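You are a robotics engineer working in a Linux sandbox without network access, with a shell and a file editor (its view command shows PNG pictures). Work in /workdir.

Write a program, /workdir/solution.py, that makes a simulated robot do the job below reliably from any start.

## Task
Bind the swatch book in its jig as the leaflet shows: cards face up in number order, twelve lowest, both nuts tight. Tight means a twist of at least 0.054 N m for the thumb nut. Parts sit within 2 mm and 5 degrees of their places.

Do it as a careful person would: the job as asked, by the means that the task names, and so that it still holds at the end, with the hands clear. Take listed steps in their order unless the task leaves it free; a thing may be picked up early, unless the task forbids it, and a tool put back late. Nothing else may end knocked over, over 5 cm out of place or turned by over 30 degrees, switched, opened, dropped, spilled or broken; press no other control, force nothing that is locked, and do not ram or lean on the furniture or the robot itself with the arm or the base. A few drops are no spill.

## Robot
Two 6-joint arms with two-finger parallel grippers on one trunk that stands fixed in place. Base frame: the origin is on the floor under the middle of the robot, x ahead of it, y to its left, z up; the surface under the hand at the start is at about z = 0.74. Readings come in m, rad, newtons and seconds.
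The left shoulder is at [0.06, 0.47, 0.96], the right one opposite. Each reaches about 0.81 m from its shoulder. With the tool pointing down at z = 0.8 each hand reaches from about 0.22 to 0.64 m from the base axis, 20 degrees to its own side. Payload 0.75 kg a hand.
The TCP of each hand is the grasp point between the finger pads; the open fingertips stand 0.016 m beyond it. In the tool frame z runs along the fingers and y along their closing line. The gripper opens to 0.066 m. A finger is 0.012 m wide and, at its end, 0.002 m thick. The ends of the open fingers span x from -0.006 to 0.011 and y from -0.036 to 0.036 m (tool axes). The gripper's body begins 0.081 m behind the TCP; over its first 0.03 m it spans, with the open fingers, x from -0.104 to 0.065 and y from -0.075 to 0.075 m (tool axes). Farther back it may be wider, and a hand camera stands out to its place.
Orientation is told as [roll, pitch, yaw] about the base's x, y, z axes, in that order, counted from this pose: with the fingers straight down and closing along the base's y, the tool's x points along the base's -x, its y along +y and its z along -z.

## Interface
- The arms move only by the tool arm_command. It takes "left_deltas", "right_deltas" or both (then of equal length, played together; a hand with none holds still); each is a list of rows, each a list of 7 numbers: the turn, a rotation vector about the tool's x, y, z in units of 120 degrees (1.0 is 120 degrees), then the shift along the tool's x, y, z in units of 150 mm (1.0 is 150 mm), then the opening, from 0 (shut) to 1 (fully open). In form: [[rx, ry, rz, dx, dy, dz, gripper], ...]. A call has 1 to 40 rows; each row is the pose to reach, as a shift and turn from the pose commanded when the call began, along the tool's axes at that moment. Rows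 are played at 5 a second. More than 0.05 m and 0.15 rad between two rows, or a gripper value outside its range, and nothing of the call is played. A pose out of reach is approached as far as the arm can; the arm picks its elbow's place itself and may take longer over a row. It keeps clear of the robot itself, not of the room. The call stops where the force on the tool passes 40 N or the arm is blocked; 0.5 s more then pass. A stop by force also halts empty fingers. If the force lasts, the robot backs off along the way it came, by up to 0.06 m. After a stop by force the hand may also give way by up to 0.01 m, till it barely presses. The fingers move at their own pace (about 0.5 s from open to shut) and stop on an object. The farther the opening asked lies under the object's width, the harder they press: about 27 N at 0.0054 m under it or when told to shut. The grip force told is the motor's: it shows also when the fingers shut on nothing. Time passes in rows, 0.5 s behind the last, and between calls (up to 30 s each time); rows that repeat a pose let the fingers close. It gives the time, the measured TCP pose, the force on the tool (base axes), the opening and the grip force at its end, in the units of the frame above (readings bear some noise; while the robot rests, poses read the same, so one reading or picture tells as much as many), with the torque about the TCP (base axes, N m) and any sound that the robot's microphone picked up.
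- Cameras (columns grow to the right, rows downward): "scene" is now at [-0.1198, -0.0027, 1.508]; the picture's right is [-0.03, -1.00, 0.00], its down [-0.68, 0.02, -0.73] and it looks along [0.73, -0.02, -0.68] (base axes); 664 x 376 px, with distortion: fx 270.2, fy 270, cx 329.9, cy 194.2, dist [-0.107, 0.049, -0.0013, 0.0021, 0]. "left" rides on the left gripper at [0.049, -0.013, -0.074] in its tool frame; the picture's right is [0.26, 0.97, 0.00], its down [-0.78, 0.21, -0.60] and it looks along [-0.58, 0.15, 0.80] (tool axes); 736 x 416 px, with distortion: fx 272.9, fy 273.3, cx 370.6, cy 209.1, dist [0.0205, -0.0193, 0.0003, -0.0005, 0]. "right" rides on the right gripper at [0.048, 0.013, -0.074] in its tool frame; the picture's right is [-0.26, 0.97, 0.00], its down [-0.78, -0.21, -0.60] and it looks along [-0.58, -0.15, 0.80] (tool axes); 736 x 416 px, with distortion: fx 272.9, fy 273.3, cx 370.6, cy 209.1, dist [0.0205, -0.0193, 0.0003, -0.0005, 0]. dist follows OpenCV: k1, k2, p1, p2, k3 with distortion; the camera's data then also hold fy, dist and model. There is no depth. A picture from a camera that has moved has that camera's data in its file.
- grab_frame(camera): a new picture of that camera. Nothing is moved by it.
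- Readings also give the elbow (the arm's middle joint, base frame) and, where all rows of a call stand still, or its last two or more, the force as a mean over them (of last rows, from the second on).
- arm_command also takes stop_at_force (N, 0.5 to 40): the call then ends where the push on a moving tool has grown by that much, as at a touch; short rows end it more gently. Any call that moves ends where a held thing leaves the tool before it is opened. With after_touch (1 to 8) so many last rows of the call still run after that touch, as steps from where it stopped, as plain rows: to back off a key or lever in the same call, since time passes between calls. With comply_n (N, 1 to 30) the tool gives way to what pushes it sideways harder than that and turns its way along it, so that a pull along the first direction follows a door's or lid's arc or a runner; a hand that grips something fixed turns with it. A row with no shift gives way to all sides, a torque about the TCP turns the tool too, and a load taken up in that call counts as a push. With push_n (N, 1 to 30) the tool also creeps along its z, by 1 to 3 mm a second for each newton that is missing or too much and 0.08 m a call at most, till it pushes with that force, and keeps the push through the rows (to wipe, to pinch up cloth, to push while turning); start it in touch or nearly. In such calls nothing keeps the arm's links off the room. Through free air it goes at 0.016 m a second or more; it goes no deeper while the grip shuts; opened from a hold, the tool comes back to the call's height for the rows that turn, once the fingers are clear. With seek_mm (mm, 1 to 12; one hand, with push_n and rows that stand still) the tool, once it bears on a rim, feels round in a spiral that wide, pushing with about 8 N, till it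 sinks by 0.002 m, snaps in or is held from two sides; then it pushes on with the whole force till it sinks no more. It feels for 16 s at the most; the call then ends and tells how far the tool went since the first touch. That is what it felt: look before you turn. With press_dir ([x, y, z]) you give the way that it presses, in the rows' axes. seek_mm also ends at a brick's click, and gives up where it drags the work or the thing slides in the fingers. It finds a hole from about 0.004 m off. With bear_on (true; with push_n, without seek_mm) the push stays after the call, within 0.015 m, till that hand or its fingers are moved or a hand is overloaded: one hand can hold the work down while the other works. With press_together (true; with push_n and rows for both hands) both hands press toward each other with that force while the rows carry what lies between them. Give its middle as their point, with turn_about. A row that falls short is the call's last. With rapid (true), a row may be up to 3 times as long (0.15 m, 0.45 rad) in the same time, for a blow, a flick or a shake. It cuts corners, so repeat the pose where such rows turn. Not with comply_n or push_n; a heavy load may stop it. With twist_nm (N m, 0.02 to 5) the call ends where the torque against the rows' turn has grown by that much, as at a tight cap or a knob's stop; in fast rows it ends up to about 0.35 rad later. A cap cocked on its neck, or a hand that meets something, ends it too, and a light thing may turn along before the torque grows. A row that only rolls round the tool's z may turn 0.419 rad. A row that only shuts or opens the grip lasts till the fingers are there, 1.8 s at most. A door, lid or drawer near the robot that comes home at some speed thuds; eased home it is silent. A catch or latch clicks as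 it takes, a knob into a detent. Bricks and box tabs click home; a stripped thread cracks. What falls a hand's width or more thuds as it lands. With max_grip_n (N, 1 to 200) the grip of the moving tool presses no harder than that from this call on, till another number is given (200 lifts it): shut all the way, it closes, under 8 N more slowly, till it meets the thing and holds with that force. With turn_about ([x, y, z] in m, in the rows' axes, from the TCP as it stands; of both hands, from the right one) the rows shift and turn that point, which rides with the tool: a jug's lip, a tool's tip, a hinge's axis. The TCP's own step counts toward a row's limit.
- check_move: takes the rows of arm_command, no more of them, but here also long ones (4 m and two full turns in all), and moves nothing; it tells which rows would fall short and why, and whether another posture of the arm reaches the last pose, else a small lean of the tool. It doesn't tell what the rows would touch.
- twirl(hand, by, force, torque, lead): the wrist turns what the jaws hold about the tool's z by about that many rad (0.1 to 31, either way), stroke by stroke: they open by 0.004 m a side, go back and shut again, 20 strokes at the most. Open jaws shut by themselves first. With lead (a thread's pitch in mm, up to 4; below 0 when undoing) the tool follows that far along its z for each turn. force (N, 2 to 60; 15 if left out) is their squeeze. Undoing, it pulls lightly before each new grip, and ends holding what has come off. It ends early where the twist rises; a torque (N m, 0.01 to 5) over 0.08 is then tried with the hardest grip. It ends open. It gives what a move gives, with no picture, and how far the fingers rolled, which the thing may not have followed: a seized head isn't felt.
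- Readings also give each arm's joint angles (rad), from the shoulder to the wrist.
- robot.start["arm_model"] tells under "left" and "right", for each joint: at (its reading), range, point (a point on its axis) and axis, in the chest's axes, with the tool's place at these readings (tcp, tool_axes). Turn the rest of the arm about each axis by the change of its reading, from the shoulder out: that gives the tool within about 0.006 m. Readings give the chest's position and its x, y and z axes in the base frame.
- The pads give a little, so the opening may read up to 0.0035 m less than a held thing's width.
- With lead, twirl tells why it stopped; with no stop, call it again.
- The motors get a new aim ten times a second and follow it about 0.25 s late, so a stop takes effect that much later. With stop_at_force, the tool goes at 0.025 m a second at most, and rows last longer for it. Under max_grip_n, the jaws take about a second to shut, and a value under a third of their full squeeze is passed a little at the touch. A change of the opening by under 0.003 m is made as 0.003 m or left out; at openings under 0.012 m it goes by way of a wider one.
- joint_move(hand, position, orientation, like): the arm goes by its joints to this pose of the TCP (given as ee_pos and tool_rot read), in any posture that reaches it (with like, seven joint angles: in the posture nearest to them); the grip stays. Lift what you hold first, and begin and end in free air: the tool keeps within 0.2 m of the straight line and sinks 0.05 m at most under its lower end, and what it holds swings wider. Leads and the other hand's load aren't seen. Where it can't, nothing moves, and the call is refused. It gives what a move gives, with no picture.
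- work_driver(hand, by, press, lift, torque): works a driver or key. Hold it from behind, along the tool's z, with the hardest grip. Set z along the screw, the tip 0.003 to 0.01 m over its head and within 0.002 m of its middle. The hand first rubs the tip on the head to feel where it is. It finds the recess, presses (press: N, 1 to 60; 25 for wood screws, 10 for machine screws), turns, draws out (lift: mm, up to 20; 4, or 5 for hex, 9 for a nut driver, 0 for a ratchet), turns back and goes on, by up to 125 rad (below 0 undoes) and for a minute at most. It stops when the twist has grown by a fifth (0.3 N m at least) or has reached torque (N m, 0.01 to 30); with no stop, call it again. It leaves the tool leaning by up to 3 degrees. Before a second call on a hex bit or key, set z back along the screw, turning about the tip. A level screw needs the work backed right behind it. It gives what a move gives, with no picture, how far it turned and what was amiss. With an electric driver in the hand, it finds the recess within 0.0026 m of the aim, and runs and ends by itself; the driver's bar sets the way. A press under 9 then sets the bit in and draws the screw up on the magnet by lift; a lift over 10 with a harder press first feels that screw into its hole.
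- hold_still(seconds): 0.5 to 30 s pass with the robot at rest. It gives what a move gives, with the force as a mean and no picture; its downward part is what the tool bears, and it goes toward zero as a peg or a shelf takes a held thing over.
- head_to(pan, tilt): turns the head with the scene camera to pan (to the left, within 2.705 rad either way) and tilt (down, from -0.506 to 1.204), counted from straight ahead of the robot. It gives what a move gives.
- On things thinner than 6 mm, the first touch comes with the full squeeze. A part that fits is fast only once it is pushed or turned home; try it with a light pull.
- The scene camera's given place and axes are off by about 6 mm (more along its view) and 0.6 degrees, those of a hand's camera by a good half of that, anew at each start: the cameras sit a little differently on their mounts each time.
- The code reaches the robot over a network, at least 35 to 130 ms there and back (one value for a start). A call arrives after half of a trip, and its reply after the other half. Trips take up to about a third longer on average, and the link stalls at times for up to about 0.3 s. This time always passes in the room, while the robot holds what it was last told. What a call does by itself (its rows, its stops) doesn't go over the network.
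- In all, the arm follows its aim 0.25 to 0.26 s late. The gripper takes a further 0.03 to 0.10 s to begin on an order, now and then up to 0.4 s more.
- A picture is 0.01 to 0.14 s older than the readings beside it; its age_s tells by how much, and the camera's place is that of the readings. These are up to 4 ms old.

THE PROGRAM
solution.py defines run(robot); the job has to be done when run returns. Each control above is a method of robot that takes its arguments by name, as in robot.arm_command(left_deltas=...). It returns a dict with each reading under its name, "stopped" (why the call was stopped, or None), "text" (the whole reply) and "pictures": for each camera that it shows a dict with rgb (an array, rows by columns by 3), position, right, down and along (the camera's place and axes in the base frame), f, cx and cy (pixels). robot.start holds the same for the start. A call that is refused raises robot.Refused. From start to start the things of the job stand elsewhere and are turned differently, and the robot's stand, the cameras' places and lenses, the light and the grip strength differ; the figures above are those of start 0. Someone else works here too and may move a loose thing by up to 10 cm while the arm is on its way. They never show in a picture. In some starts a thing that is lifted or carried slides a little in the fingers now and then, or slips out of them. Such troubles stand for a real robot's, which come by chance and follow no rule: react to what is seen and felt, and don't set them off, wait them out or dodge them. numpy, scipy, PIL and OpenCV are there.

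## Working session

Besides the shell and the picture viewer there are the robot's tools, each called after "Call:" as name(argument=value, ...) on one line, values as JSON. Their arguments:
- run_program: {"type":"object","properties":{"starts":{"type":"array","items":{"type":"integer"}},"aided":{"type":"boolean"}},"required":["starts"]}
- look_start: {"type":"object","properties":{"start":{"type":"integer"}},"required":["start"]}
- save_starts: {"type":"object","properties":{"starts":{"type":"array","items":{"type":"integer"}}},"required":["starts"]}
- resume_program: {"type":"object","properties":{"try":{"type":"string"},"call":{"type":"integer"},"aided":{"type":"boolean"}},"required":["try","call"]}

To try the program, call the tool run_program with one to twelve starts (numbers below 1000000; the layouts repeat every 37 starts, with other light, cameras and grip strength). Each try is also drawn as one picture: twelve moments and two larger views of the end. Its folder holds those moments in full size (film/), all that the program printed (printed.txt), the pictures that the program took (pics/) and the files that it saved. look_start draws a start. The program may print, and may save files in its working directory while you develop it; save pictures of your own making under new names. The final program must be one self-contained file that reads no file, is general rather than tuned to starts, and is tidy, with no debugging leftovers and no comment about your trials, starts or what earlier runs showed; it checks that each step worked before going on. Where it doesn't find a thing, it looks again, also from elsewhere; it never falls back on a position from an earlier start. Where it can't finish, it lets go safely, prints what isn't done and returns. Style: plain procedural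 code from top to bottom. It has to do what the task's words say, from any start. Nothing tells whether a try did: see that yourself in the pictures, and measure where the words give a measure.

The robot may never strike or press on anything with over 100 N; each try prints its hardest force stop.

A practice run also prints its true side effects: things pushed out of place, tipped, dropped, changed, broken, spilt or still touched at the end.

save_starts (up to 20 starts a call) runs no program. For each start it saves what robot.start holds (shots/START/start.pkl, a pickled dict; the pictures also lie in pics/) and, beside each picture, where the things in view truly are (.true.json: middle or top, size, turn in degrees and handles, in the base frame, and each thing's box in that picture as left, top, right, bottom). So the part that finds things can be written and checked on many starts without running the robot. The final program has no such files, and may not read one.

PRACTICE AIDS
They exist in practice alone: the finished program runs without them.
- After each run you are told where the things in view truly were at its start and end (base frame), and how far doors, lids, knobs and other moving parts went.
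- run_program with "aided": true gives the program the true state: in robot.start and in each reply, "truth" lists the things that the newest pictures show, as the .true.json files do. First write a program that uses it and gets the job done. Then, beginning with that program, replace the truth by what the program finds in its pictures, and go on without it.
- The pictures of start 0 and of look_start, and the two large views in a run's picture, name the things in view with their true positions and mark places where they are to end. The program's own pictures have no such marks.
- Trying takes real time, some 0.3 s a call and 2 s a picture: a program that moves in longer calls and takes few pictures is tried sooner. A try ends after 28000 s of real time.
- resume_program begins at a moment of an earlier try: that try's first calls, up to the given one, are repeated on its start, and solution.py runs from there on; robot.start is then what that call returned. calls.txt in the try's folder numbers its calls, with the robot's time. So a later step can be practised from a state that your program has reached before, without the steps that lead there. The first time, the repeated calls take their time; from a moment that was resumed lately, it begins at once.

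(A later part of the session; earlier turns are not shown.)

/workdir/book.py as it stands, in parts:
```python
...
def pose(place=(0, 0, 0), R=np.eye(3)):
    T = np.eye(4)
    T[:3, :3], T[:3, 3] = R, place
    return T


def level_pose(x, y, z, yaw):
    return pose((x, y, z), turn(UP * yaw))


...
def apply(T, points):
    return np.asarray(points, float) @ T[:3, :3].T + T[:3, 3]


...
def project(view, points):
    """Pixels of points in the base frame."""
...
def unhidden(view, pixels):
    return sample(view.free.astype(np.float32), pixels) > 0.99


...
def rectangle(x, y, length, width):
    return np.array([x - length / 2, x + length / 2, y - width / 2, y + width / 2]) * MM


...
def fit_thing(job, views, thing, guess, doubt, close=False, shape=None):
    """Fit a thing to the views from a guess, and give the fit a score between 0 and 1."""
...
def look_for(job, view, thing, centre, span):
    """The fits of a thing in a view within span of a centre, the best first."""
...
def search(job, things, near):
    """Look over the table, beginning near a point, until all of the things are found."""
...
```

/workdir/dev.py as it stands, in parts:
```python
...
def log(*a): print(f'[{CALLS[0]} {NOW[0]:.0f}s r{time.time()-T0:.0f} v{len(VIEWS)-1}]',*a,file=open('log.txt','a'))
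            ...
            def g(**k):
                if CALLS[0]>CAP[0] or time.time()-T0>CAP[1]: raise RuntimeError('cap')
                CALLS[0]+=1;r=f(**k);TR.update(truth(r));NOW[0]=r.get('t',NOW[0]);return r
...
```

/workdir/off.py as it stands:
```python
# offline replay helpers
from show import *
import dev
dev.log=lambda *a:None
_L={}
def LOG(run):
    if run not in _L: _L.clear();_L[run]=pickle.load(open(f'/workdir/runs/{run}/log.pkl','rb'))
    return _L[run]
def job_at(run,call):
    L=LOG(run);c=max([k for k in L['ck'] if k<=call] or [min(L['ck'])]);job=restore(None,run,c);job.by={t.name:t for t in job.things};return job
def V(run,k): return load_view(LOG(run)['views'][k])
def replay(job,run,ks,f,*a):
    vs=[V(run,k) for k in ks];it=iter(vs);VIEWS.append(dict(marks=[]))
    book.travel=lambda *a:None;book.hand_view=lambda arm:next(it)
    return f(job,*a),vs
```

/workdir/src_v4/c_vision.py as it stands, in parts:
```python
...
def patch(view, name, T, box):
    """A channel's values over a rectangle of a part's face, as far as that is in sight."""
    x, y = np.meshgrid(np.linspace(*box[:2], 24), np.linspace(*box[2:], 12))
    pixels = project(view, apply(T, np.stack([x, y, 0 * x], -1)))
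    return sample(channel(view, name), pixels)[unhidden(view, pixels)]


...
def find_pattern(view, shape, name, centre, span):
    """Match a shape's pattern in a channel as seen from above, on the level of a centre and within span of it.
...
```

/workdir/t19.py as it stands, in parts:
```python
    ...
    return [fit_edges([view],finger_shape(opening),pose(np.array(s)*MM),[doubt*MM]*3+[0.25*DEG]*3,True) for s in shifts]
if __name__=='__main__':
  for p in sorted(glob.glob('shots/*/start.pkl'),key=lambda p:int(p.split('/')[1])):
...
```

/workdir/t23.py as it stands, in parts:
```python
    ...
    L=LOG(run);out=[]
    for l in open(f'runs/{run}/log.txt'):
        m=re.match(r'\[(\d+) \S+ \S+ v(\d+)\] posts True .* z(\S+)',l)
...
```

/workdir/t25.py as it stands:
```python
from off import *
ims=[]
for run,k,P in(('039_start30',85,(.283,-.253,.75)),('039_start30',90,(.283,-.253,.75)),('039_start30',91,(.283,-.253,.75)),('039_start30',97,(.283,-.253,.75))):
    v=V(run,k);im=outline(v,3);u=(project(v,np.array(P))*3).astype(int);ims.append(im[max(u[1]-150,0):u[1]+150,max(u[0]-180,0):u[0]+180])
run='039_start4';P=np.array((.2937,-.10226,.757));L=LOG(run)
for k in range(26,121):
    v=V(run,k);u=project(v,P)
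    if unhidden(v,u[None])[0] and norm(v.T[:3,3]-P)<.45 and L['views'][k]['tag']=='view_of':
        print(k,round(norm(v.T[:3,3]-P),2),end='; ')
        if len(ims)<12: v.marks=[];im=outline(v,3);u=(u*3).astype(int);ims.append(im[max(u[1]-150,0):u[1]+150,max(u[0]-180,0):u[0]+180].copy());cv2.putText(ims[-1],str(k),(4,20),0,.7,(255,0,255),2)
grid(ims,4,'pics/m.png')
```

View /workdir/pics/m.png

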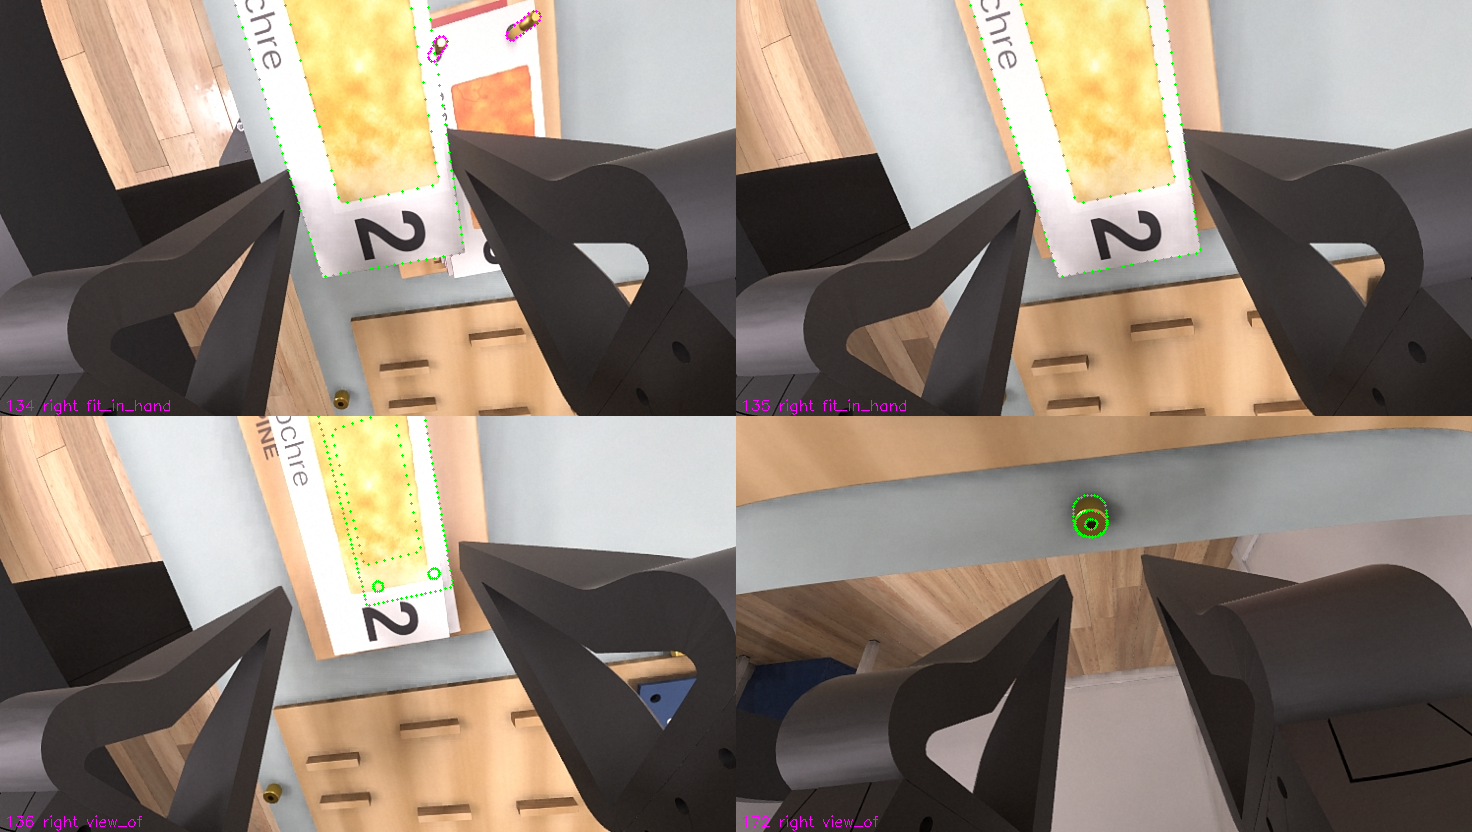

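```bash
cd /workdir; sed -i 's/unhidden(v,u\[None\])\[0\]/unhidden(v,u[None,None])[0,0]/' t25.py; python t25.py
```

```text
28 0.34; 42 0.19; 44 0.18; 48 0.25; 90 0.39; 96 0.24; 97 0.34; 107 0.32; 
```

View /workdir/pics/m.png

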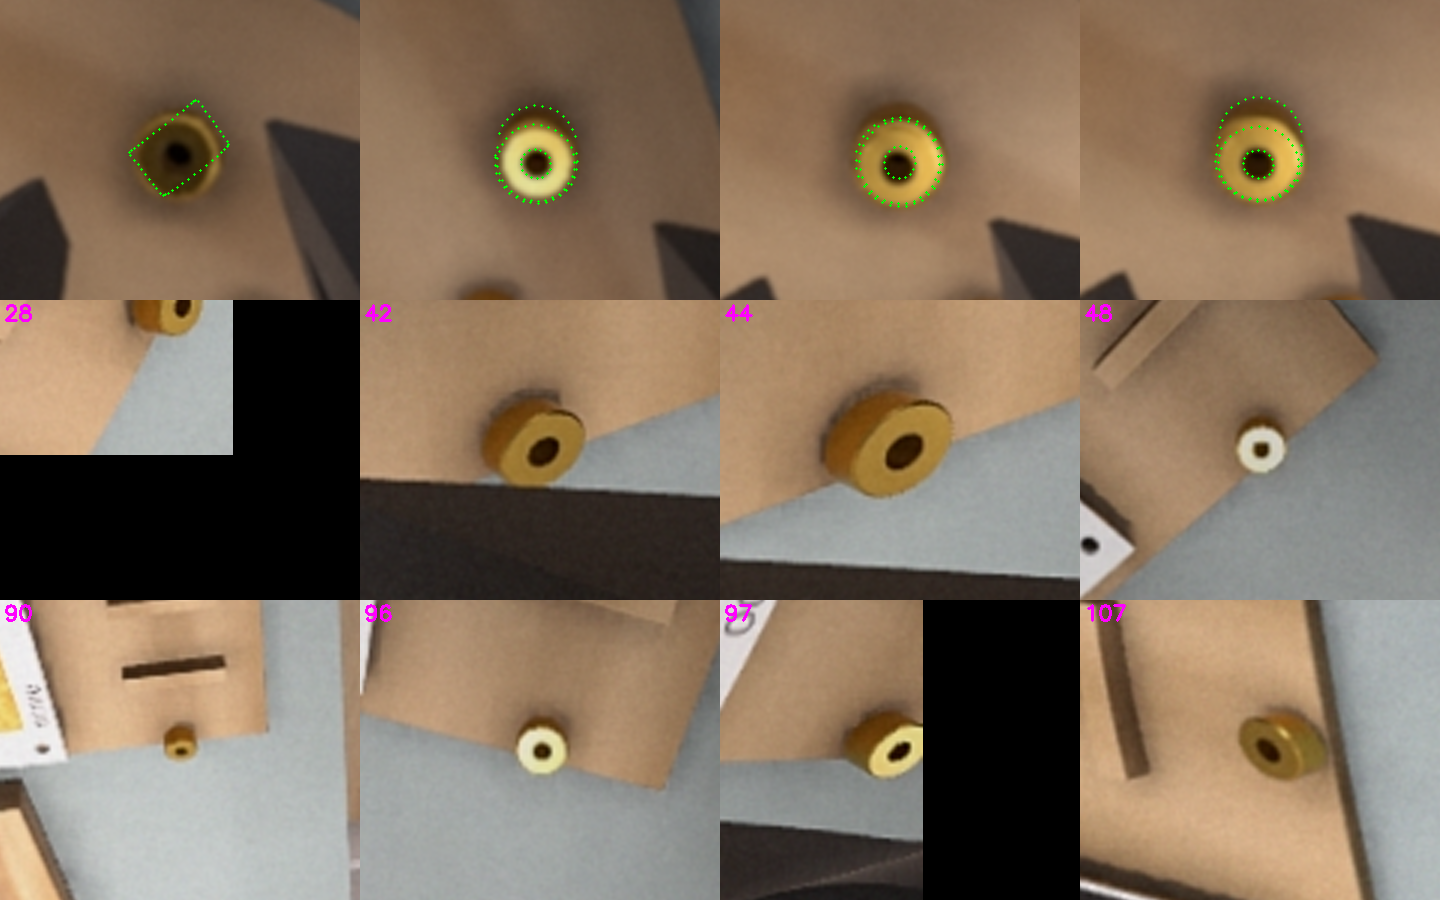

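```bash
cd /workdir; cat > t26.py <<'E'
from off import *
run='039_start4';P=np.array((.2937,-.10226,.757));job=job_at(run,400);nut=job.nuts[1];nut.T=None;job.nuts[0].T=level_pose(.676,-.262,.75,0);VIEWS.append(dict(marks=[]))
spots=[np.array([x, y, TABLE]) for x in (0.28, 0.42, 0.56, 0.68) for y in np.arange(-0.55, 0.56, 0.22)]
for k in (28,48,90,96,107):
    v=V(run,k);ax=v.T[:3,2];c=v.T[:3,3]+ax*(TABLE-v.T[2,3])/ax[2];spot=min(spots,key=lambda s:norm(s-apply(v.tool,(0.049-.36*.25,0,.25-.074))))
    print(k,spot,'stuff',round(NUT.stuff(v,pose(P)),2),'rank',[[round(norm(g[:2,3]-P[:2])*1e3) for g in find_pattern(v,NUT,n,(*spot[:2],TABLE+.011),.2)[:8]] for n in NUT.found_in])
    print('  ',[(round(f.score,2),round(f.support,2),round(norm(f.T[:2,3]-P[:2])*1e3)) for f in look_for(job,v,nut,spot,.2)[:5]],f'direct {fit_thing(job,[v],nut,pose(P),LEVEL).score:.2f}')
    print('  ',[np.percentile(patch(v,n,pose(P),rectangle(0,0,10,10)),(25,50,75)) for n in('brass','dark','white')],np.percentile(patch(v,'white',pose(P),rectangle(0,0,44,44)),75))
E
python t26.py; sed -n '/^def channel/,/^def line_edge/p' src/c_vision.py
```

```text
28 [ 0.42 -0.33  0.74] stuff 0.92 rank [[260, 390, 367, 354, 255, 81, 339, 276], [55, 147, 320, 139, 314, 392, 238, 285], [295, 221, 332, 160, 271, 84, 256, 136]]
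   [(np.float64(0.41), np.float64(0.41), 220), (np.float64(0.38), np.float64(0.44), 221), (np.float64(0.35), np.float64(0.44), 223), (np.float64(0.35), np.float64(0.41), 220), (np.float64(0.35), np.float64(0.41), 219)] direct 0.91
   [array([0.31, 0.33, 0.34]), array([0.33, 0.36, 0.54]), array([0.14, 0.24, 0.25])] 0.6924012
48 [ 0.28 -0.11  0.74] stuff 0.35 rank [[121, 87, 214, 117, 129, 84, 35, 107], [153, 145, 131, 182, 116, 197, 219, 152], [3, 163, 166, 166, 126, 154, 106, 90]]
   [(np.float64(0.58), np.float64(0.58), 110), (np.float64(0.53), np.float64(0.95), 0), (np.float64(0.48), np.float64(0.6), 119), (np.float64(0.47), np.float64(0.56), 110), (np.float64(0.47), np.float64(0.47), 78)] direct 0.54
   [array([0.05, 0.06, 0.08]), array([0.19, 0.22, 0.35]), array([0.52, 0.67, 0.71])] 0.52158594
90 [ 0.28 -0.33  0.74] stuff 0.59 rank [[166, 321, 388, 83, 102, 103, 340, 303], [180, 147, 319, 138, 255, 96, 53, 166], [160, 294, 332, 84, 154, 147, 136, 263]]
   [(np.float64(0.8), np.float64(0.94), 85), (np.float64(0.75), np.float64(0.94), 82), (np.float64(0.73), np.float64(0.91), 82), (np.float64(0.61), np.float64(0.61), 86), (np.float64(0.53), np.float64(0.66), 81)] direct 0.72
   [array([0.19, 0.27, 0.32]), array([0.31, 0.35, 0.43]), array([0.21, 0.27, 0.37])] 0.7411009
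96 [ 0.28 -0.11  0.74] stuff 0.47 rank [[2, 84, 104, 106, 185, 33, 118, 93], [197, 147, 173, 183, 90, 91, 188, 142], [132, 99, 160, 155, 88, 124, 101, 150]]
   [(np.float64(0.42), np.float64(0.42), 170), (np.float64(0.4), np.float64(0.5), 104), (np.float64(0.39), np.float64(0.39), 101), (np.float64(0.38), np.float64(0.45), 100), (np.float64(0.38), np.float64(0.47), 104)] direct 0.57
   [array([0.09, 0.13, 0.15]), array([0.12, 0.15, 0.31]), array([0.49, 0.62, 0.68])] 0.60838735
107 [0.28 0.11 0.74] stuff 0.85 rank [[334, 187, 384, 242, 248, 350, 312, 296], [214, 311, 263, 206, 398, 448, 276, 434], [376, 411, 257, 319, 296, 272, 311, 344]]
   [(np.float64(0.75), np.float64(0.75), 262), (np.float64(0.72), np.float64(0.72), 174), (np.float64(0.69), np.float64(0.69), 175), (np.float64(0.66), np.float64(0.78), 262), (np.float64(0.65), np.float64(0.65), 304)] direct 0.79
   [array([0.31, 0.33, 0.34]), array([0.49, 0.52, 0.6 ]), array([0.11, 0.15, 0.17])] 0.5034307
def channel(view, name):
    """The picture in colour, or as one number a pixel in which a material stands out as high."""
    if name not in view.channels:
        smooth = cv2.GaussianBlur(view.rgb, (0, 0), 0.7) / 255
        r, g, b = cv2.split(smooth)
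        view.channels[name] = {"colour": lambda: smooth,
                               "white": lambda: np.minimum(np.minimum(r, g), b),
                               "dark": lambda: 1 - np.maximum(np.maximum(r, g), b),
                               "navy": lambda: 1.5 * (b - r) / (b + r + 0.12),
                               "only navy": lambda: np.clip(channel(view, "navy"), 0.15, 0.45),
                               "red": lambda: 2.5 * (r - g) / (r + g + 0.12),
                               "brass": lambda: (g - b) / (g + b + 0.12)}[name]()
    return view.channels[name]


def unhidden(view, pixels):
    return sample(view.free.astype(np.float32), pixels) > 0.99


def patch(view, name, T, box):
    """A channel's values over a rectangle of a part's face, as far as that is in sight."""
    x, y = np.meshgrid(np.linspace(*box[:2], 24), np.linspace(*box[2:], 12))
    pixels = project(view, apply(T, np.stack([x, y, 0 * x], -1)))
    return sample(channel(view, name), pixels)[unhidden(view, pixels)]


# ---------------------------------------------------------------- finding a shape in a picture

def find_pattern(view, shape, name, centre, span):
    """Match a shape's pattern in a channel as seen from above, on the level of a centre and within span of it.

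    Gives the poses that match, the best first.
    """
    grid, yaws = shape.grid, shape.yaws
    half = int(shape.radius / grid) + 1
    xs, ys = (centre[k] + grid * np.arange(-int(span / grid) - half, int(span / grid) + half + 1) for k in (0, 1))
    pixels = project(view, np.stack(np.broadcast_arrays(xs[:, None], ys[None], centre[2]), -1))
    seen = unhidden(view, pixels).astype(np.float32)
    image = sample(channel(view, name), pixels) * seen
    u, v = np.mgrid[-half:half + 1, -half:half + 1] * grid
    scores = []
    for yaw in yaws:
        value, weight = shape.pattern(u * np.cos(yaw) + v * np.sin(yaw), v * np.cos(yaw) - u * np.sin(yaw))
        n, a, aa, b, bb, ab = (cv2.matchTemplate(i, (weight * k).astype(np.float32), cv2.TM_CCORR) for i, k in (
            (seen, 1), (image, 1), (image * image, 1), (seen, value), (seen, value * value), (image, value)))
        n = np.maximum(n, 1.0)
        spread = (aa - a * a / n + n * CONTRAST ** 2) * (bb - b * b / n + n * 0.003)
        scores.append((ab - a * b / n) / np.sqrt(np.maximum(spread, 1e-9)) * np.minimum(1, n / weight.sum() / 0.5))
    best, which = np.max(scores, 0), np.argmax(scores, 0)
    size = 2 * (half // 3) + 1
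    peaks = np.argwhere((best == cv2.dilate(best, np.ones((size, size)))) & (best > 0.3))
    return [level_pose(xs[i + half], ys[j + half], centre[2], yaws[which[i, j]])
            for i, j in sorted(peaks, key=lambda peak: -best[tuple(peak)])]


def line_edge(a, b, spacing=3 * MM):
```

```bash
cd /workdir; cat > t27.py <<'E'
from off import *
import glob,re
from multiprocessing import Pool
spots=[np.array([x, y, TABLE]) for x in (0.28, 0.42, 0.56, 0.68) for y in np.arange(-0.55, 0.56, 0.22)]
def new_brass(view,T):
    around=np.percentile(np.r_[patch(view,"white",T,rectangle(0,0,44,44)),0],75)
    brass,dark,white=(np.concatenate([patch(view,name,T,rectangle(x,y,3,3)) for x,y in((5,0),(0,5),(-5,0),(0,-5))]) for name in("brass","dark","white"))
    return ((brass>.25)|((dark<.2)&(brass>.1))|((dark<.3)&(brass>-.02)&(white>around+.1))).sum()/max(len(brass),1)
def one(run):
    L=LOG(run);txt=open(f'runs/{run}/log.txt').read();m=re.search(r'\[(\d+) \S+ \S+ v(\d+)\] CHECKPOINT found',txt)
    if not m: return []
    job=job_at(run,int(m[1]));P=[n.T for n in job.nuts];VIEWS.append(dict(marks=[]));out=[]
    for n in job.nuts: n.T=None
    for k in range(28,min(int(m[2]),70)):
        v=V(run,k);c=apply(v.tool,(0.049-.36*.25,0,.25-.074));spot=min(spots,key=lambda s:norm(s-c))
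        if norm(spot-c)>.015: continue
        res=[]
        for stuff in (book.nut_brass,new_brass):
            NUT.stuff=book.NUT.stuff=stuff;fs=look_for(job,v,job.nuts[0],spot,.2)
            tr=[max([f.score for f in fs if norm(f.T[:2,3]-p[:2,3])<.012]+[0]) for p in P if np.abs(p[:2,3]-spot[:2]).max()<.2 and unhidden(v,project(v,p[None,None,:3,3]))[0,0]]
            fa=max([f.score for f in fs if all(norm(f.T[:2,3]-p[:2,3])>.012 for p in P)]+[0]);res.append((tr,fa))
        out.append(res)
    return out
if __name__=='__main__':
    runs=[p.split('/')[1] for p in sorted(glob.glob('runs/03[4589]*/log.pkl'))]
    R=sum(Pool(2).map(one,runs),[])
    for j in(0,1):
        tr=np.array(sum((r[j][0] for r in R),[]));fa=np.array([r[j][1] for r in R]);top=np.array([t>max(.48,r[j][1]) for r in R for t in r[j][0]])
        print(len(R),len(tr),'true>.48',(tr>.48).mean().round(2),'>.71',(tr>.71).mean().round(2),'zero',(tr==0).mean().round(2),'top',top.mean().round(2),'false>.48',(fa>.48).mean().round(2),'>.71',(fa>.71).mean().round(2),'>.84',(fa>.84).mean().round(2))
E
time OMP_NUM_THREADS=1 python t27.py
```

```text
195 62 true>.48 1.0 >.71 0.92 zero 0.0 top 0.95 false>.48 0.42 >.71 0.03 >.84 0.01
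195 62 true>.48 1.0 >.71 0.92 zero 0.0 top 0.97 false>.48 0.44 >.71 0.04 >.84 0.01
real	1m43.582s
user	3m4.120s
sys	0m6.339s
```

```bash
cd /workdir; ls; wc -l src/*.py; cat build.sh
```

```text
__pycache__
an1.py
an2.py
an3.py
an4.py
an5.py
an6.py
an7.py
an8.py
b36.py
bo.py
book.py
boxfit.py
build.sh
col.pkl
dev.py
dry.out
dry.py
dry2.py
e1.py
e10.py
e11.py
e12.py
e13.py
e14.py
e2.py
e3.py
e4.py
e5.py
e6.py
e7.py
e8.py
e9.py
ed.py
fing.pkl
fing.py
j1.py
l.sh
lay.py
lg.sh
ly.py
ly2.py
ly3.py
main_dev.py
main_drop.py
main_log.py
mont.py
nd.py
nf.py
nf2.py
nf3.py
nf4.py
nf5.py
nr.pkl
nr.py
nr2.py
nz.py
off.py
pics
reach.py
rect.py
res.sh
runs
shots
show.py
solution.py
src
src_v1
src_v2
src_v3
src_v4
start0
t1.py
t10.py
t11.py
t12.py
t13.py
t14.py
t15.py
t16.py
t17.py
t18.py
t19.py
t2.py
t20.py
t21.py
t22.py
t23.py
t24.py
t25.py
t26.py
t27.py
t3.py
t4.py
t5.py
t6.py
t7.py
t8.py
t9.py
tab.py
tr.sh
vis.py
   103 src/a_head.py
   295 src/b_arm.py
   212 src/c_vision.py
   214 src/d_shapes.py
   124 src/e_survey.py
   272 src/f_find.py
   165 src/g_plan.py
   216 src/h_hand.py
   296 src/i_book.py
   207 src/j_job.py
  2104 total
cd /workdir; cat src/[a-z]_*.py | sed -e :a -e '/^\n*$/{$d;N;ba' -e '}' > book.py
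```

```bash
cd /workdir; cat src/f_find.py; cat t27.py
```

```text
# ---------------------------------------------------------------- finding the things

LEVEL = np.r_[[8 * MM] * 2, 0.7 * MM, [0.4 * DEG] * 2, 6 * DEG]     # doubts of a pose whose height is known,
LOOSE = np.r_[[8 * MM] * 3, [10 * DEG] * 2, 6 * DEG]                # of one that is guessed from a pattern
NEAR = np.r_[[3 * MM] * 2, 1.5 * MM, [2 * DEG] * 2, 3 * DEG]        # and of one that was measured before
FOUND, SURE = 0.71, 0.84                                            # scores from which a fit is believed


def make_thing(name, shape, number=None):
    return Record(name=name, shape=shape, T=None, number=number, placed=False)


def is_that_card(job, views, card, T):
    """Is the swatch at a pose that of this card rather than of an open one near by?  If it is hidden, the place tells."""
    colours = [colour for view in views if (colour := swatch_colour(view, T)) is not None]
    if not colours:
        return card.T is not None and off_by(T, card.T, HOLES) < 0.03
    rivals = [other for other in job.cards if (not other.placed or other.number == card.number + 1)
              and (other.T is None or norm(other.T[:2, 3] - T[:2, 3]) < 0.11)]
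    misses = {other: colour_miss(np.mean(colours, 0), SWATCH_COLOURS[other.number - 1]) for other in rivals + [card]}
    unmoved = card.T is not None and card.T[2, 3] < ON_RAILS + 5 * MM and off_by(T, card.T, HOLES) < 8 * MM
    return misses[card] < min(0.45, min(misses.values()) + 0.1 + unmoved)


def is_taken(job, thing, place):
    """Would a nut at this place be the other nut, or a hole of the bar?"""
    return any(other is not thing and other.T is not None and norm(other.T[2, 3] - place[2]) < 0.03 - 0.02 * other.placed
               and inside(*apply(inv(other.T), place)[:2], other.shape.box, 3 * MM)
               for other in job.nuts + [job.bar] * (not job.bar.placed))


def is_on_picture(job, place):
    """The flowers on the front cover can pass for brass."""
    return job.front.T is not None and inside(*apply(inv(job.front.T), place)[:2], COVER_PICTURE, 3 * MM)


def gap_under(job, thing, shape, T):
    """Points of a thing's underside, and how far they would be above the ground at a pose."""
    points = 0.8 * footprint(shape, shape.radius / 14) - UP * shape.thick
    return points, apply(T, points)[:, 2] - ground(job, apply(T, points), without=[thing, job.back])


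def resting_pose(job, bar, T, margin):
    """The pose near T in which the bar lies as low as it can on what is under it, taken with a margin."""
    level, slopes = level_pose(*T[:3, 3], yaw_of(T)), np.array(list(itertools.product(np.linspace(-0.6, 0.6, 61), repeat=2)))
    points = footprint(BAR, 3 * MM)
    heights = (ground(job, apply(level, points), margin, [bar]) - slopes @ points[:, :2].T).max(1)
    best = np.argmin(heights + 1 * MM * norm(slopes, axis=1))
    return level @ pose(UP * (heights[best] + BAR_THICK - T[2, 3]), turn(turn_onto(UP, np.r_[-slopes[best], 1])))


def lay_bar(job, fit):
    """Pictures hardly tell how the narrow bar is tipped: give its fit the nearest resting pose, or doubt it."""
    rests = [resting_pose(job, job.bar, fit.T, margin) for margin in (-2.5 * MM, 0, 2 * MM)]
    misses = [off_by(rest, fit.T, corners_of(BAR)) for rest in rests]
    if min(misses) < 3.5 * MM:
        fit.T = rests[np.argmin(misses)]
    else:
        fit.score *= 0.93


def likelihood(job, thing, shape, T):
    """A factor that favours poses in which a thing lies flat and borne, and makes up for a lying nut's faint outline."""
    points, gap = gap_under(job, thing, shape, T)
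    if T[2, 3] < TABLE - 8 * MM or (thing in job.nuts and is_taken(job, thing, T[:3, 3])):
        return 0.0
    if np.median(gap) < -2.5 * MM or (shape.box is not PLATE and is_on_picture(job, T[:3, 3])):
        return 0.8
    borne = points[np.abs(gap) < 1.8 * MM, :2]
    if len(borne) and tilt_of(T) < 2.5 * DEG and np.all(borne.min(0) * borne.max(0) <= 0):
        return 1.06 if shape is LYING_NUT else 1.0
    on_post = job.back.placed and norm(apply(inv(job.back.T), T[:3, 3])[:2] - HOLES[:, :2], axis=1).min() < 4 * MM
    return 0.85 if thing in job.nuts and not on_post else 0.94


def fit_thing(job, views, thing, guess, doubt, close=False, shape=None):
    """Fit a thing to the views from a guess, and give the fit a score between 0 and 1."""
    holder, shape = next((arm for arm in job.arms if arm.held is thing), None), shape or thing.shape
    if thing in job.nuts and tilt_of(guess) < 5 * DEG:
        doubt = np.r_[doubt[:3], np.minimum(doubt[3:5], 0.7 * DEG), 20 * DEG if shape is LYING_NUT else 0.1 * DEG]
    fit = fit_edges(views, shape, guess, doubt, close, holder.T[:3, :3] if holder else np.eye(3))
    stuff = 1.0 if holder else max(shape.stuff(view, fit.T) for view in views)
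    enough = 0.15 if holder else 0.25 if close else 0.45
    fit.shape, fit.score = shape, fit.support * min(1.0, fit.seen / enough) * min(1.0, stuff / 0.75)
    if fit.score > 0.3 and not holder and thing is not job.jig:
        if shape is BAR and fit.T[2, 3] < ON_RAILS + 15 * MM:
            lay_bar(job, fit)
        fit.score *= not thing.number or is_that_card(job, views, thing, fit.T)
        fit.score *= 1.0 if thing.placed else likelihood(job, thing, shape, fit.T)
    return fit


def fit_both_ways(job, views, thing, shape, guess):
    """Fits from a guess as it is, and from where its line of sight has the thing lying flat."""
    flat, ray = level_pose(*guess[:3, 3], yaw_of(guess)), guess[:3, 3] - views[-1].T[:3, 3]
    if thing is job.jig or thing.placed:
        return [fit_thing(job, views, thing, shifted(flat, *ray * (height_of(job, thing) - flat[2, 3]) / ray[2]), LEVEL)]
    for _ in range(2):
        flat = shifted(flat, *-ray * np.percentile(gap_under(job, thing, shape, flat)[1], 8) / ray[2])
    return [fit_thing(job, views, thing, T, doubt, shape=shape) for T, doubt in ((guess, LOOSE), (flat, LEVEL))]


def height_of(job, thing):
    return TABLE + JIG_BASE if thing is job.jig else thing.T[2, 3]


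def accept(thing, fit):
    """Take a fit as a thing's pose; what is in the book stays level and at its height."""
    thing.T, thing.shape = level_pose(*fit.T[:2, 3], thing.T[2, 3], yaw_of(fit.T)) if thing.placed else fit.T, fit.shape


def ranked(fits):
    return sorted(fits, key=lambda fit: -fit.score)


def look_for(job, view, thing, centre, span):
    """The fits of a thing in a view within span of a centre, the best first."""
    shape, known = NUT if thing in job.nuts else BAR if thing is job.bar else thing.shape, thing is job.jig or thing.placed
    areas = [((*centre[:2], height_of(job, thing) if known else TABLE + 11 * MM), span)]
    if not known and job.jig.T is not None and norm(job.jig.T[:2, 3] - centre[:2]) < span + 0.08:
        levels = [job.back.T[2, 3] + z + shape.thick for z in (stack_height(job), POST_HEIGHT)] if job.back.placed else []
        areas += [((*job.jig.T[:2, 3], z), 0.08) for z in levels + [TABLE + 30 * MM]]
    guesses = [guess @ level_pose(0, 0, 0, yaw) for area in areas for name in shape.found_in
               for guess in find_pattern(view, shape, name, *area)[:8 if thing.number else 4]
               for yaw in (0, np.pi)[:1 + (shape in (BACK, JIG))]]
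    guesses = sorted((guess for guess in guesses if shape.stuff(view, guess) > 0.15), key=lambda guess: -shape.stuff(view, guess))
    fits = ranked(fit for guess in guesses for fit in fit_both_ways(job, [view], thing, shape, guess))
    if not known and not any(fit.score > SURE for fit in fits):
        tilts = [pose(R=turn(np.array(way) * 16 * DEG)) for way in ((1, 0, 0), (-1, 0, 0), (0, 1, 0), (0, -1, 0))]
        starts = guesses[:2] + [fit.T for fit in fits[:2]]
        fits += [fit_thing(job, [view], thing, T @ tilt, LOOSE, shape=shape) for T in starts for tilt in tilts]
        if shape is NUT and span < 0.05 and not any(fit.score > FOUND for fit in fits):
            fits += [fit for T in starts for yaw in ALL_ROUND[:12:2]
                     for fit in fit_both_ways(job, [view], thing, LYING_NUT, level_pose(*T[:3, 3], yaw))]
        if shape is BAR and span < 0.05 and not any(fit.score > FOUND for fit in fits):
            standing = [fit_both_ways(job, [view], thing, STANDING_BAR, T @ pose((x * MM, 0, 0)))[1]
                        for T in starts for x in (-8, -4, 0, 4, 8)]
            fits += [fit for fit in standing if fit.score > 0.9]
    return ranked(fits)


def view_of(job, arm, thing):
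    """A picture from a hand's camera, without the posts and the bar where they stand in front of a thing."""
    view = hand_view(arm)
    if job.back.placed and thing.shape in (CARD, FRONT, BAR):
        for hole in HOLES:
            mask_out(view, apply(job.back.T, [hole + (x * 4 * MM, y * 4 * MM, z) for x in (1, -1) for y in (1, -1)
                                              for z in (stack_height(job), POST_HEIGHT)]), 2)
    if job.bar.placed and thing is job.front:
        mask_out(view, apply(job.bar.T, corners_of(BAR)), 3)
    return view


def sight(job, view, thing):
    """Measure a thing anew at or near the place where it is believed to be, and tell if it is there."""
    fits = [fit_thing(job, [view], thing, thing.T, NEAR if thing.shape.box is PLATE and not thing.placed else LEVEL, True)]
    if fits[0].score < SURE:
        fits[0].score += 0.03
        if thing.shape in (BAR, BACK) and not thing.placed:
            fits.append(fit_thing(job, [view], thing, thing.T, np.r_[LOOSE[:2], 3 * MM, LOOSE[3:]], True))
        fits = ranked(fits + look_for(job, view, thing, thing.T[:3, 3], 0.03))
    if fits[0].score > FOUND:
        accept(thing, fits[0])
    return fits[0].score > FOUND


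def nearer_arm(job, point):
    return min(job.arms, key=lambda arm: norm(arm.shoulder - point))


def close_look(job, thing, near, span, least=FOUND):
    """Look for a thing near a pose from two sides.  Gives the score if it was found with at least that, or else zero.

    The jig is looked at from the side of its stripe.
    """
    point, views, fits = near[:3, 3], [], []
    arm = nearer_arm(job, apply(near, (0.3, 0, 0)) if thing is job.jig else point)
    distance = 0.13 + 0.75 * min(thing.shape.radius, 0.1) + 0.8 * max(0.0, span - 0.04)
    for swing in (-30 * DEG, 35 * DEG):
        travel(job, arm, view_pose(arm, point, facing_yaw(arm, point) + swing, distance))
        views.append(view_of(job, arm, thing))
        fits = ranked(fits + look_for(job, views[-1], thing, point, span)[:3])
        if fits and fits[0].score > 0.6:
            point = fits[0].T[:3, 3]
    joint = [fit for single in fits[:5] for fit in fit_both_ways(job, views, thing, single.shape, single.T)]
    if thing.T is not None and not least > FOUND:
        joint.append(fit_thing(job, views, thing, thing.T, LEVEL, True))
    for fit in ranked(joint) + [fit for fit in fits if fit.score > SURE]:
        if fit.score > least:
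            accept(thing, fit)
            return fit.score
    return 0.0


def search(job, things, near):
    """Look over the table, beginning near a point, until all of the things are found."""
    if not things:
        return
    scores, examined = {thing: FOUND for thing in things}, []
    spots = [np.array([x, y, TABLE]) for x in (0.28, 0.42, 0.56, 0.68) for y in np.arange(-0.55, 0.56, 0.22)]
    spots = sorted((spot for spot in spots if ground(job, spot[None], 0.03) < FREE_AIR), key=lambda spot: norm(spot - near))
    for swing in (0, 60 * DEG):
        for spot in spots:
            arm = nearer_arm(job, spot)
            travel(job, arm, view_pose(arm, spot, facing_yaw(arm, spot) + swing, 0.25))
            view = view_of(job, arm, things[0])
            for thing in [thing for thing in things if scores[thing] < SURE]:
                for fit in look_for(job, view, thing, spot, 0.2):
                    if fit.score > 0.48 and not any(fit.shape is old.shape and off_by(fit.T, old.T, np.zeros(3)) < 15 * MM
                                                   and fit.score < old.score + 0.1 for old in examined):
                        examined.append(fit)
                        scores[thing] = close_look(job, thing, fit.T, 0.03, scores[thing]) or scores[thing]
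                        break
            if min(scores.values()) >= SURE:
                return
        if min(scores.values()) > FOUND:
            return
    raise Lost("not found: " + ", ".join(thing.name for thing in things if scores[thing] == FOUND))


def locate(job, thing):
    """Find a thing again that is not where it was."""
    height = np.clip(thing.T[2, 3], TABLE, ground(job, thing.T[None, :3, 3], 0.02, [thing])[0] + 0.02)
    near = shifted(thing.T, z=height - thing.T[2, 3])
    if not (close_look(job, thing, near, 0.04) or close_look(job, thing, near, 0.15)):
        search(job, [thing], near[:3, 3])


def move_along(things, before, after):
    """Shift and turn things over the table as one of them has gone from one pose to another."""
    slide = level_pose(*after[:2, 3], 0, yaw_of(after)) @ inv(level_pose(*before[:2, 3], 0, yaw_of(before)))
    for thing in things:
        thing.T = slide @ thing.T


def book_of(job):
    return [job.jig] + [part for part in job.parts if part.placed]


def board_under(job, thing):
    return next((board for board in job.boards if thing.T[2, 3] > BOARD_TOP + 2 * MM
                 and inside(*apply(inv(board.T), thing.T[:3, 3])[:2], board.shape.box)), None)


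def with_load(job, carrier):
    """The jig or a board, and the parts on it."""
    if carrier is job.jig:
        return book_of(job)
    return [carrier] + [part for part in job.parts if not part.placed and board_under(job, part) is carrier]


def locate_board(job, board):
    """Measure a board anew by the outline of its nearer half; what lies on it has gone along."""
    arm, point = nearer_arm(job, board.T[:3, 3]), board.T[:3, 3] - (0.1, 0, 0)
    travel(job, arm, view_pose(arm, point, facing_yaw(arm, point), 0.3))
    view, doubt = hand_view(arm), np.r_[[15 * MM] * 2, 0.5 * MM, [0.2 * DEG] * 2, 4 * DEG]
    fits = [fit_edges([view], board.shape, shifted(board.T, x, y), doubt, True)
            for x, y in itertools.product((0, 0.02, -0.02), repeat=2)]
    fit = max(fits, key=lambda fit: fit.support - off_by(fit.T, board.T))
    if fit.support > 0.55 and fit.seen > 0.2:
        move_along(with_load(job, board), board.T, fit.T)


def locate_book(job):
    """Find the jig again, by the uppermost sheet in it if there is one."""
    top = [thing for thing in book_of(job) if thing.shape not in (BAR, NUT)][-1]
    before = top.T
    if close_look(job, top, before, 0.04) or close_look(job, top, before, 0.15):
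        after, top.T = top.T, before
        move_along(book_of(job), before, after)


from off import *
import glob,re
from multiprocessing import Pool
spots=[np.array([x, y, TABLE]) for x in (0.28, 0.42, 0.56, 0.68) for y in np.arange(-0.55, 0.56, 0.22)]
def new_brass(view,T):
    around=np.percentile(np.r_[patch(view,"white",T,rectangle(0,0,44,44)),0],75)
    brass,dark,white=(np.concatenate([patch(view,name,T,rectangle(x,y,3,3)) for x,y in((5,0),(0,5),(-5,0),(0,-5))]) for name in("brass","dark","white"))
    return ((brass>.25)|((dark<.2)&(brass>.1))|((dark<.3)&(brass>-.02)&(white>around+.1))).sum()/max(len(brass),1)
def one(run):
    L=LOG(run);txt=open(f'runs/{run}/log.txt').read();m=re.search(r'\[(\d+) \S+ \S+ v(\d+)\] CHECKPOINT found',txt)
    if not m: return []
    job=job_at(run,int(m[1]));P=[n.T for n in job.nuts];VIEWS.append(dict(marks=[]));out=[]
    for n in job.nuts: n.T=None
    for k in range(28,min(int(m[2]),70)):
        v=V(run,k);c=apply(v.tool,(0.049-.36*.25,0,.25-.074));spot=min(spots,key=lambda s:norm(s-c))
        if norm(spot-c)>.015: continue
        res=[]
        for stuff in (book.nut_brass,new_brass):
            NUT.stuff=book.NUT.stuff=stuff;fs=look_for(job,v,job.nuts[0],spot,.2)
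            tr=[max([f.score for f in fs if norm(f.T[:2,3]-p[:2,3])<.012]+[0]) for p in P if np.abs(p[:2,3]-spot[:2]).max()<.2 and unhidden(v,project(v,p[None,None,:3,3]))[0,0]]
            fa=max([f.score for f in fs if all(norm(f.T[:2,3]-p[:2,3])>.012 for p in P)]+[0]);res.append((tr,fa))
        out.append(res)
    return out
if __name__=='__main__':
    runs=[p.split('/')[1] for p in sorted(glob.glob('runs/03[4589]*/log.pkl'))]
    R=sum(Pool(2).map(one,runs),[])
    for j in(0,1):
        tr=np.array(sum((r[j][0] for r in R),[]));fa=np.array([r[j][1] for r in R]);top=np.array([t>max(.48,r[j][1]) for r in R for t in r[j][0]])
        print(len(R),len(tr),'true>.48',(tr>.48).mean().round(2),'>.71',(tr>.71).mean().round(2),'zero',(tr==0).mean().round(2),'top',top.mean().round(2),'false>.48',(fa>.48).mean().round(2),'>.71',(fa>.71).mean().round(2),'>.84',(fa>.84).mean().round(2))
```

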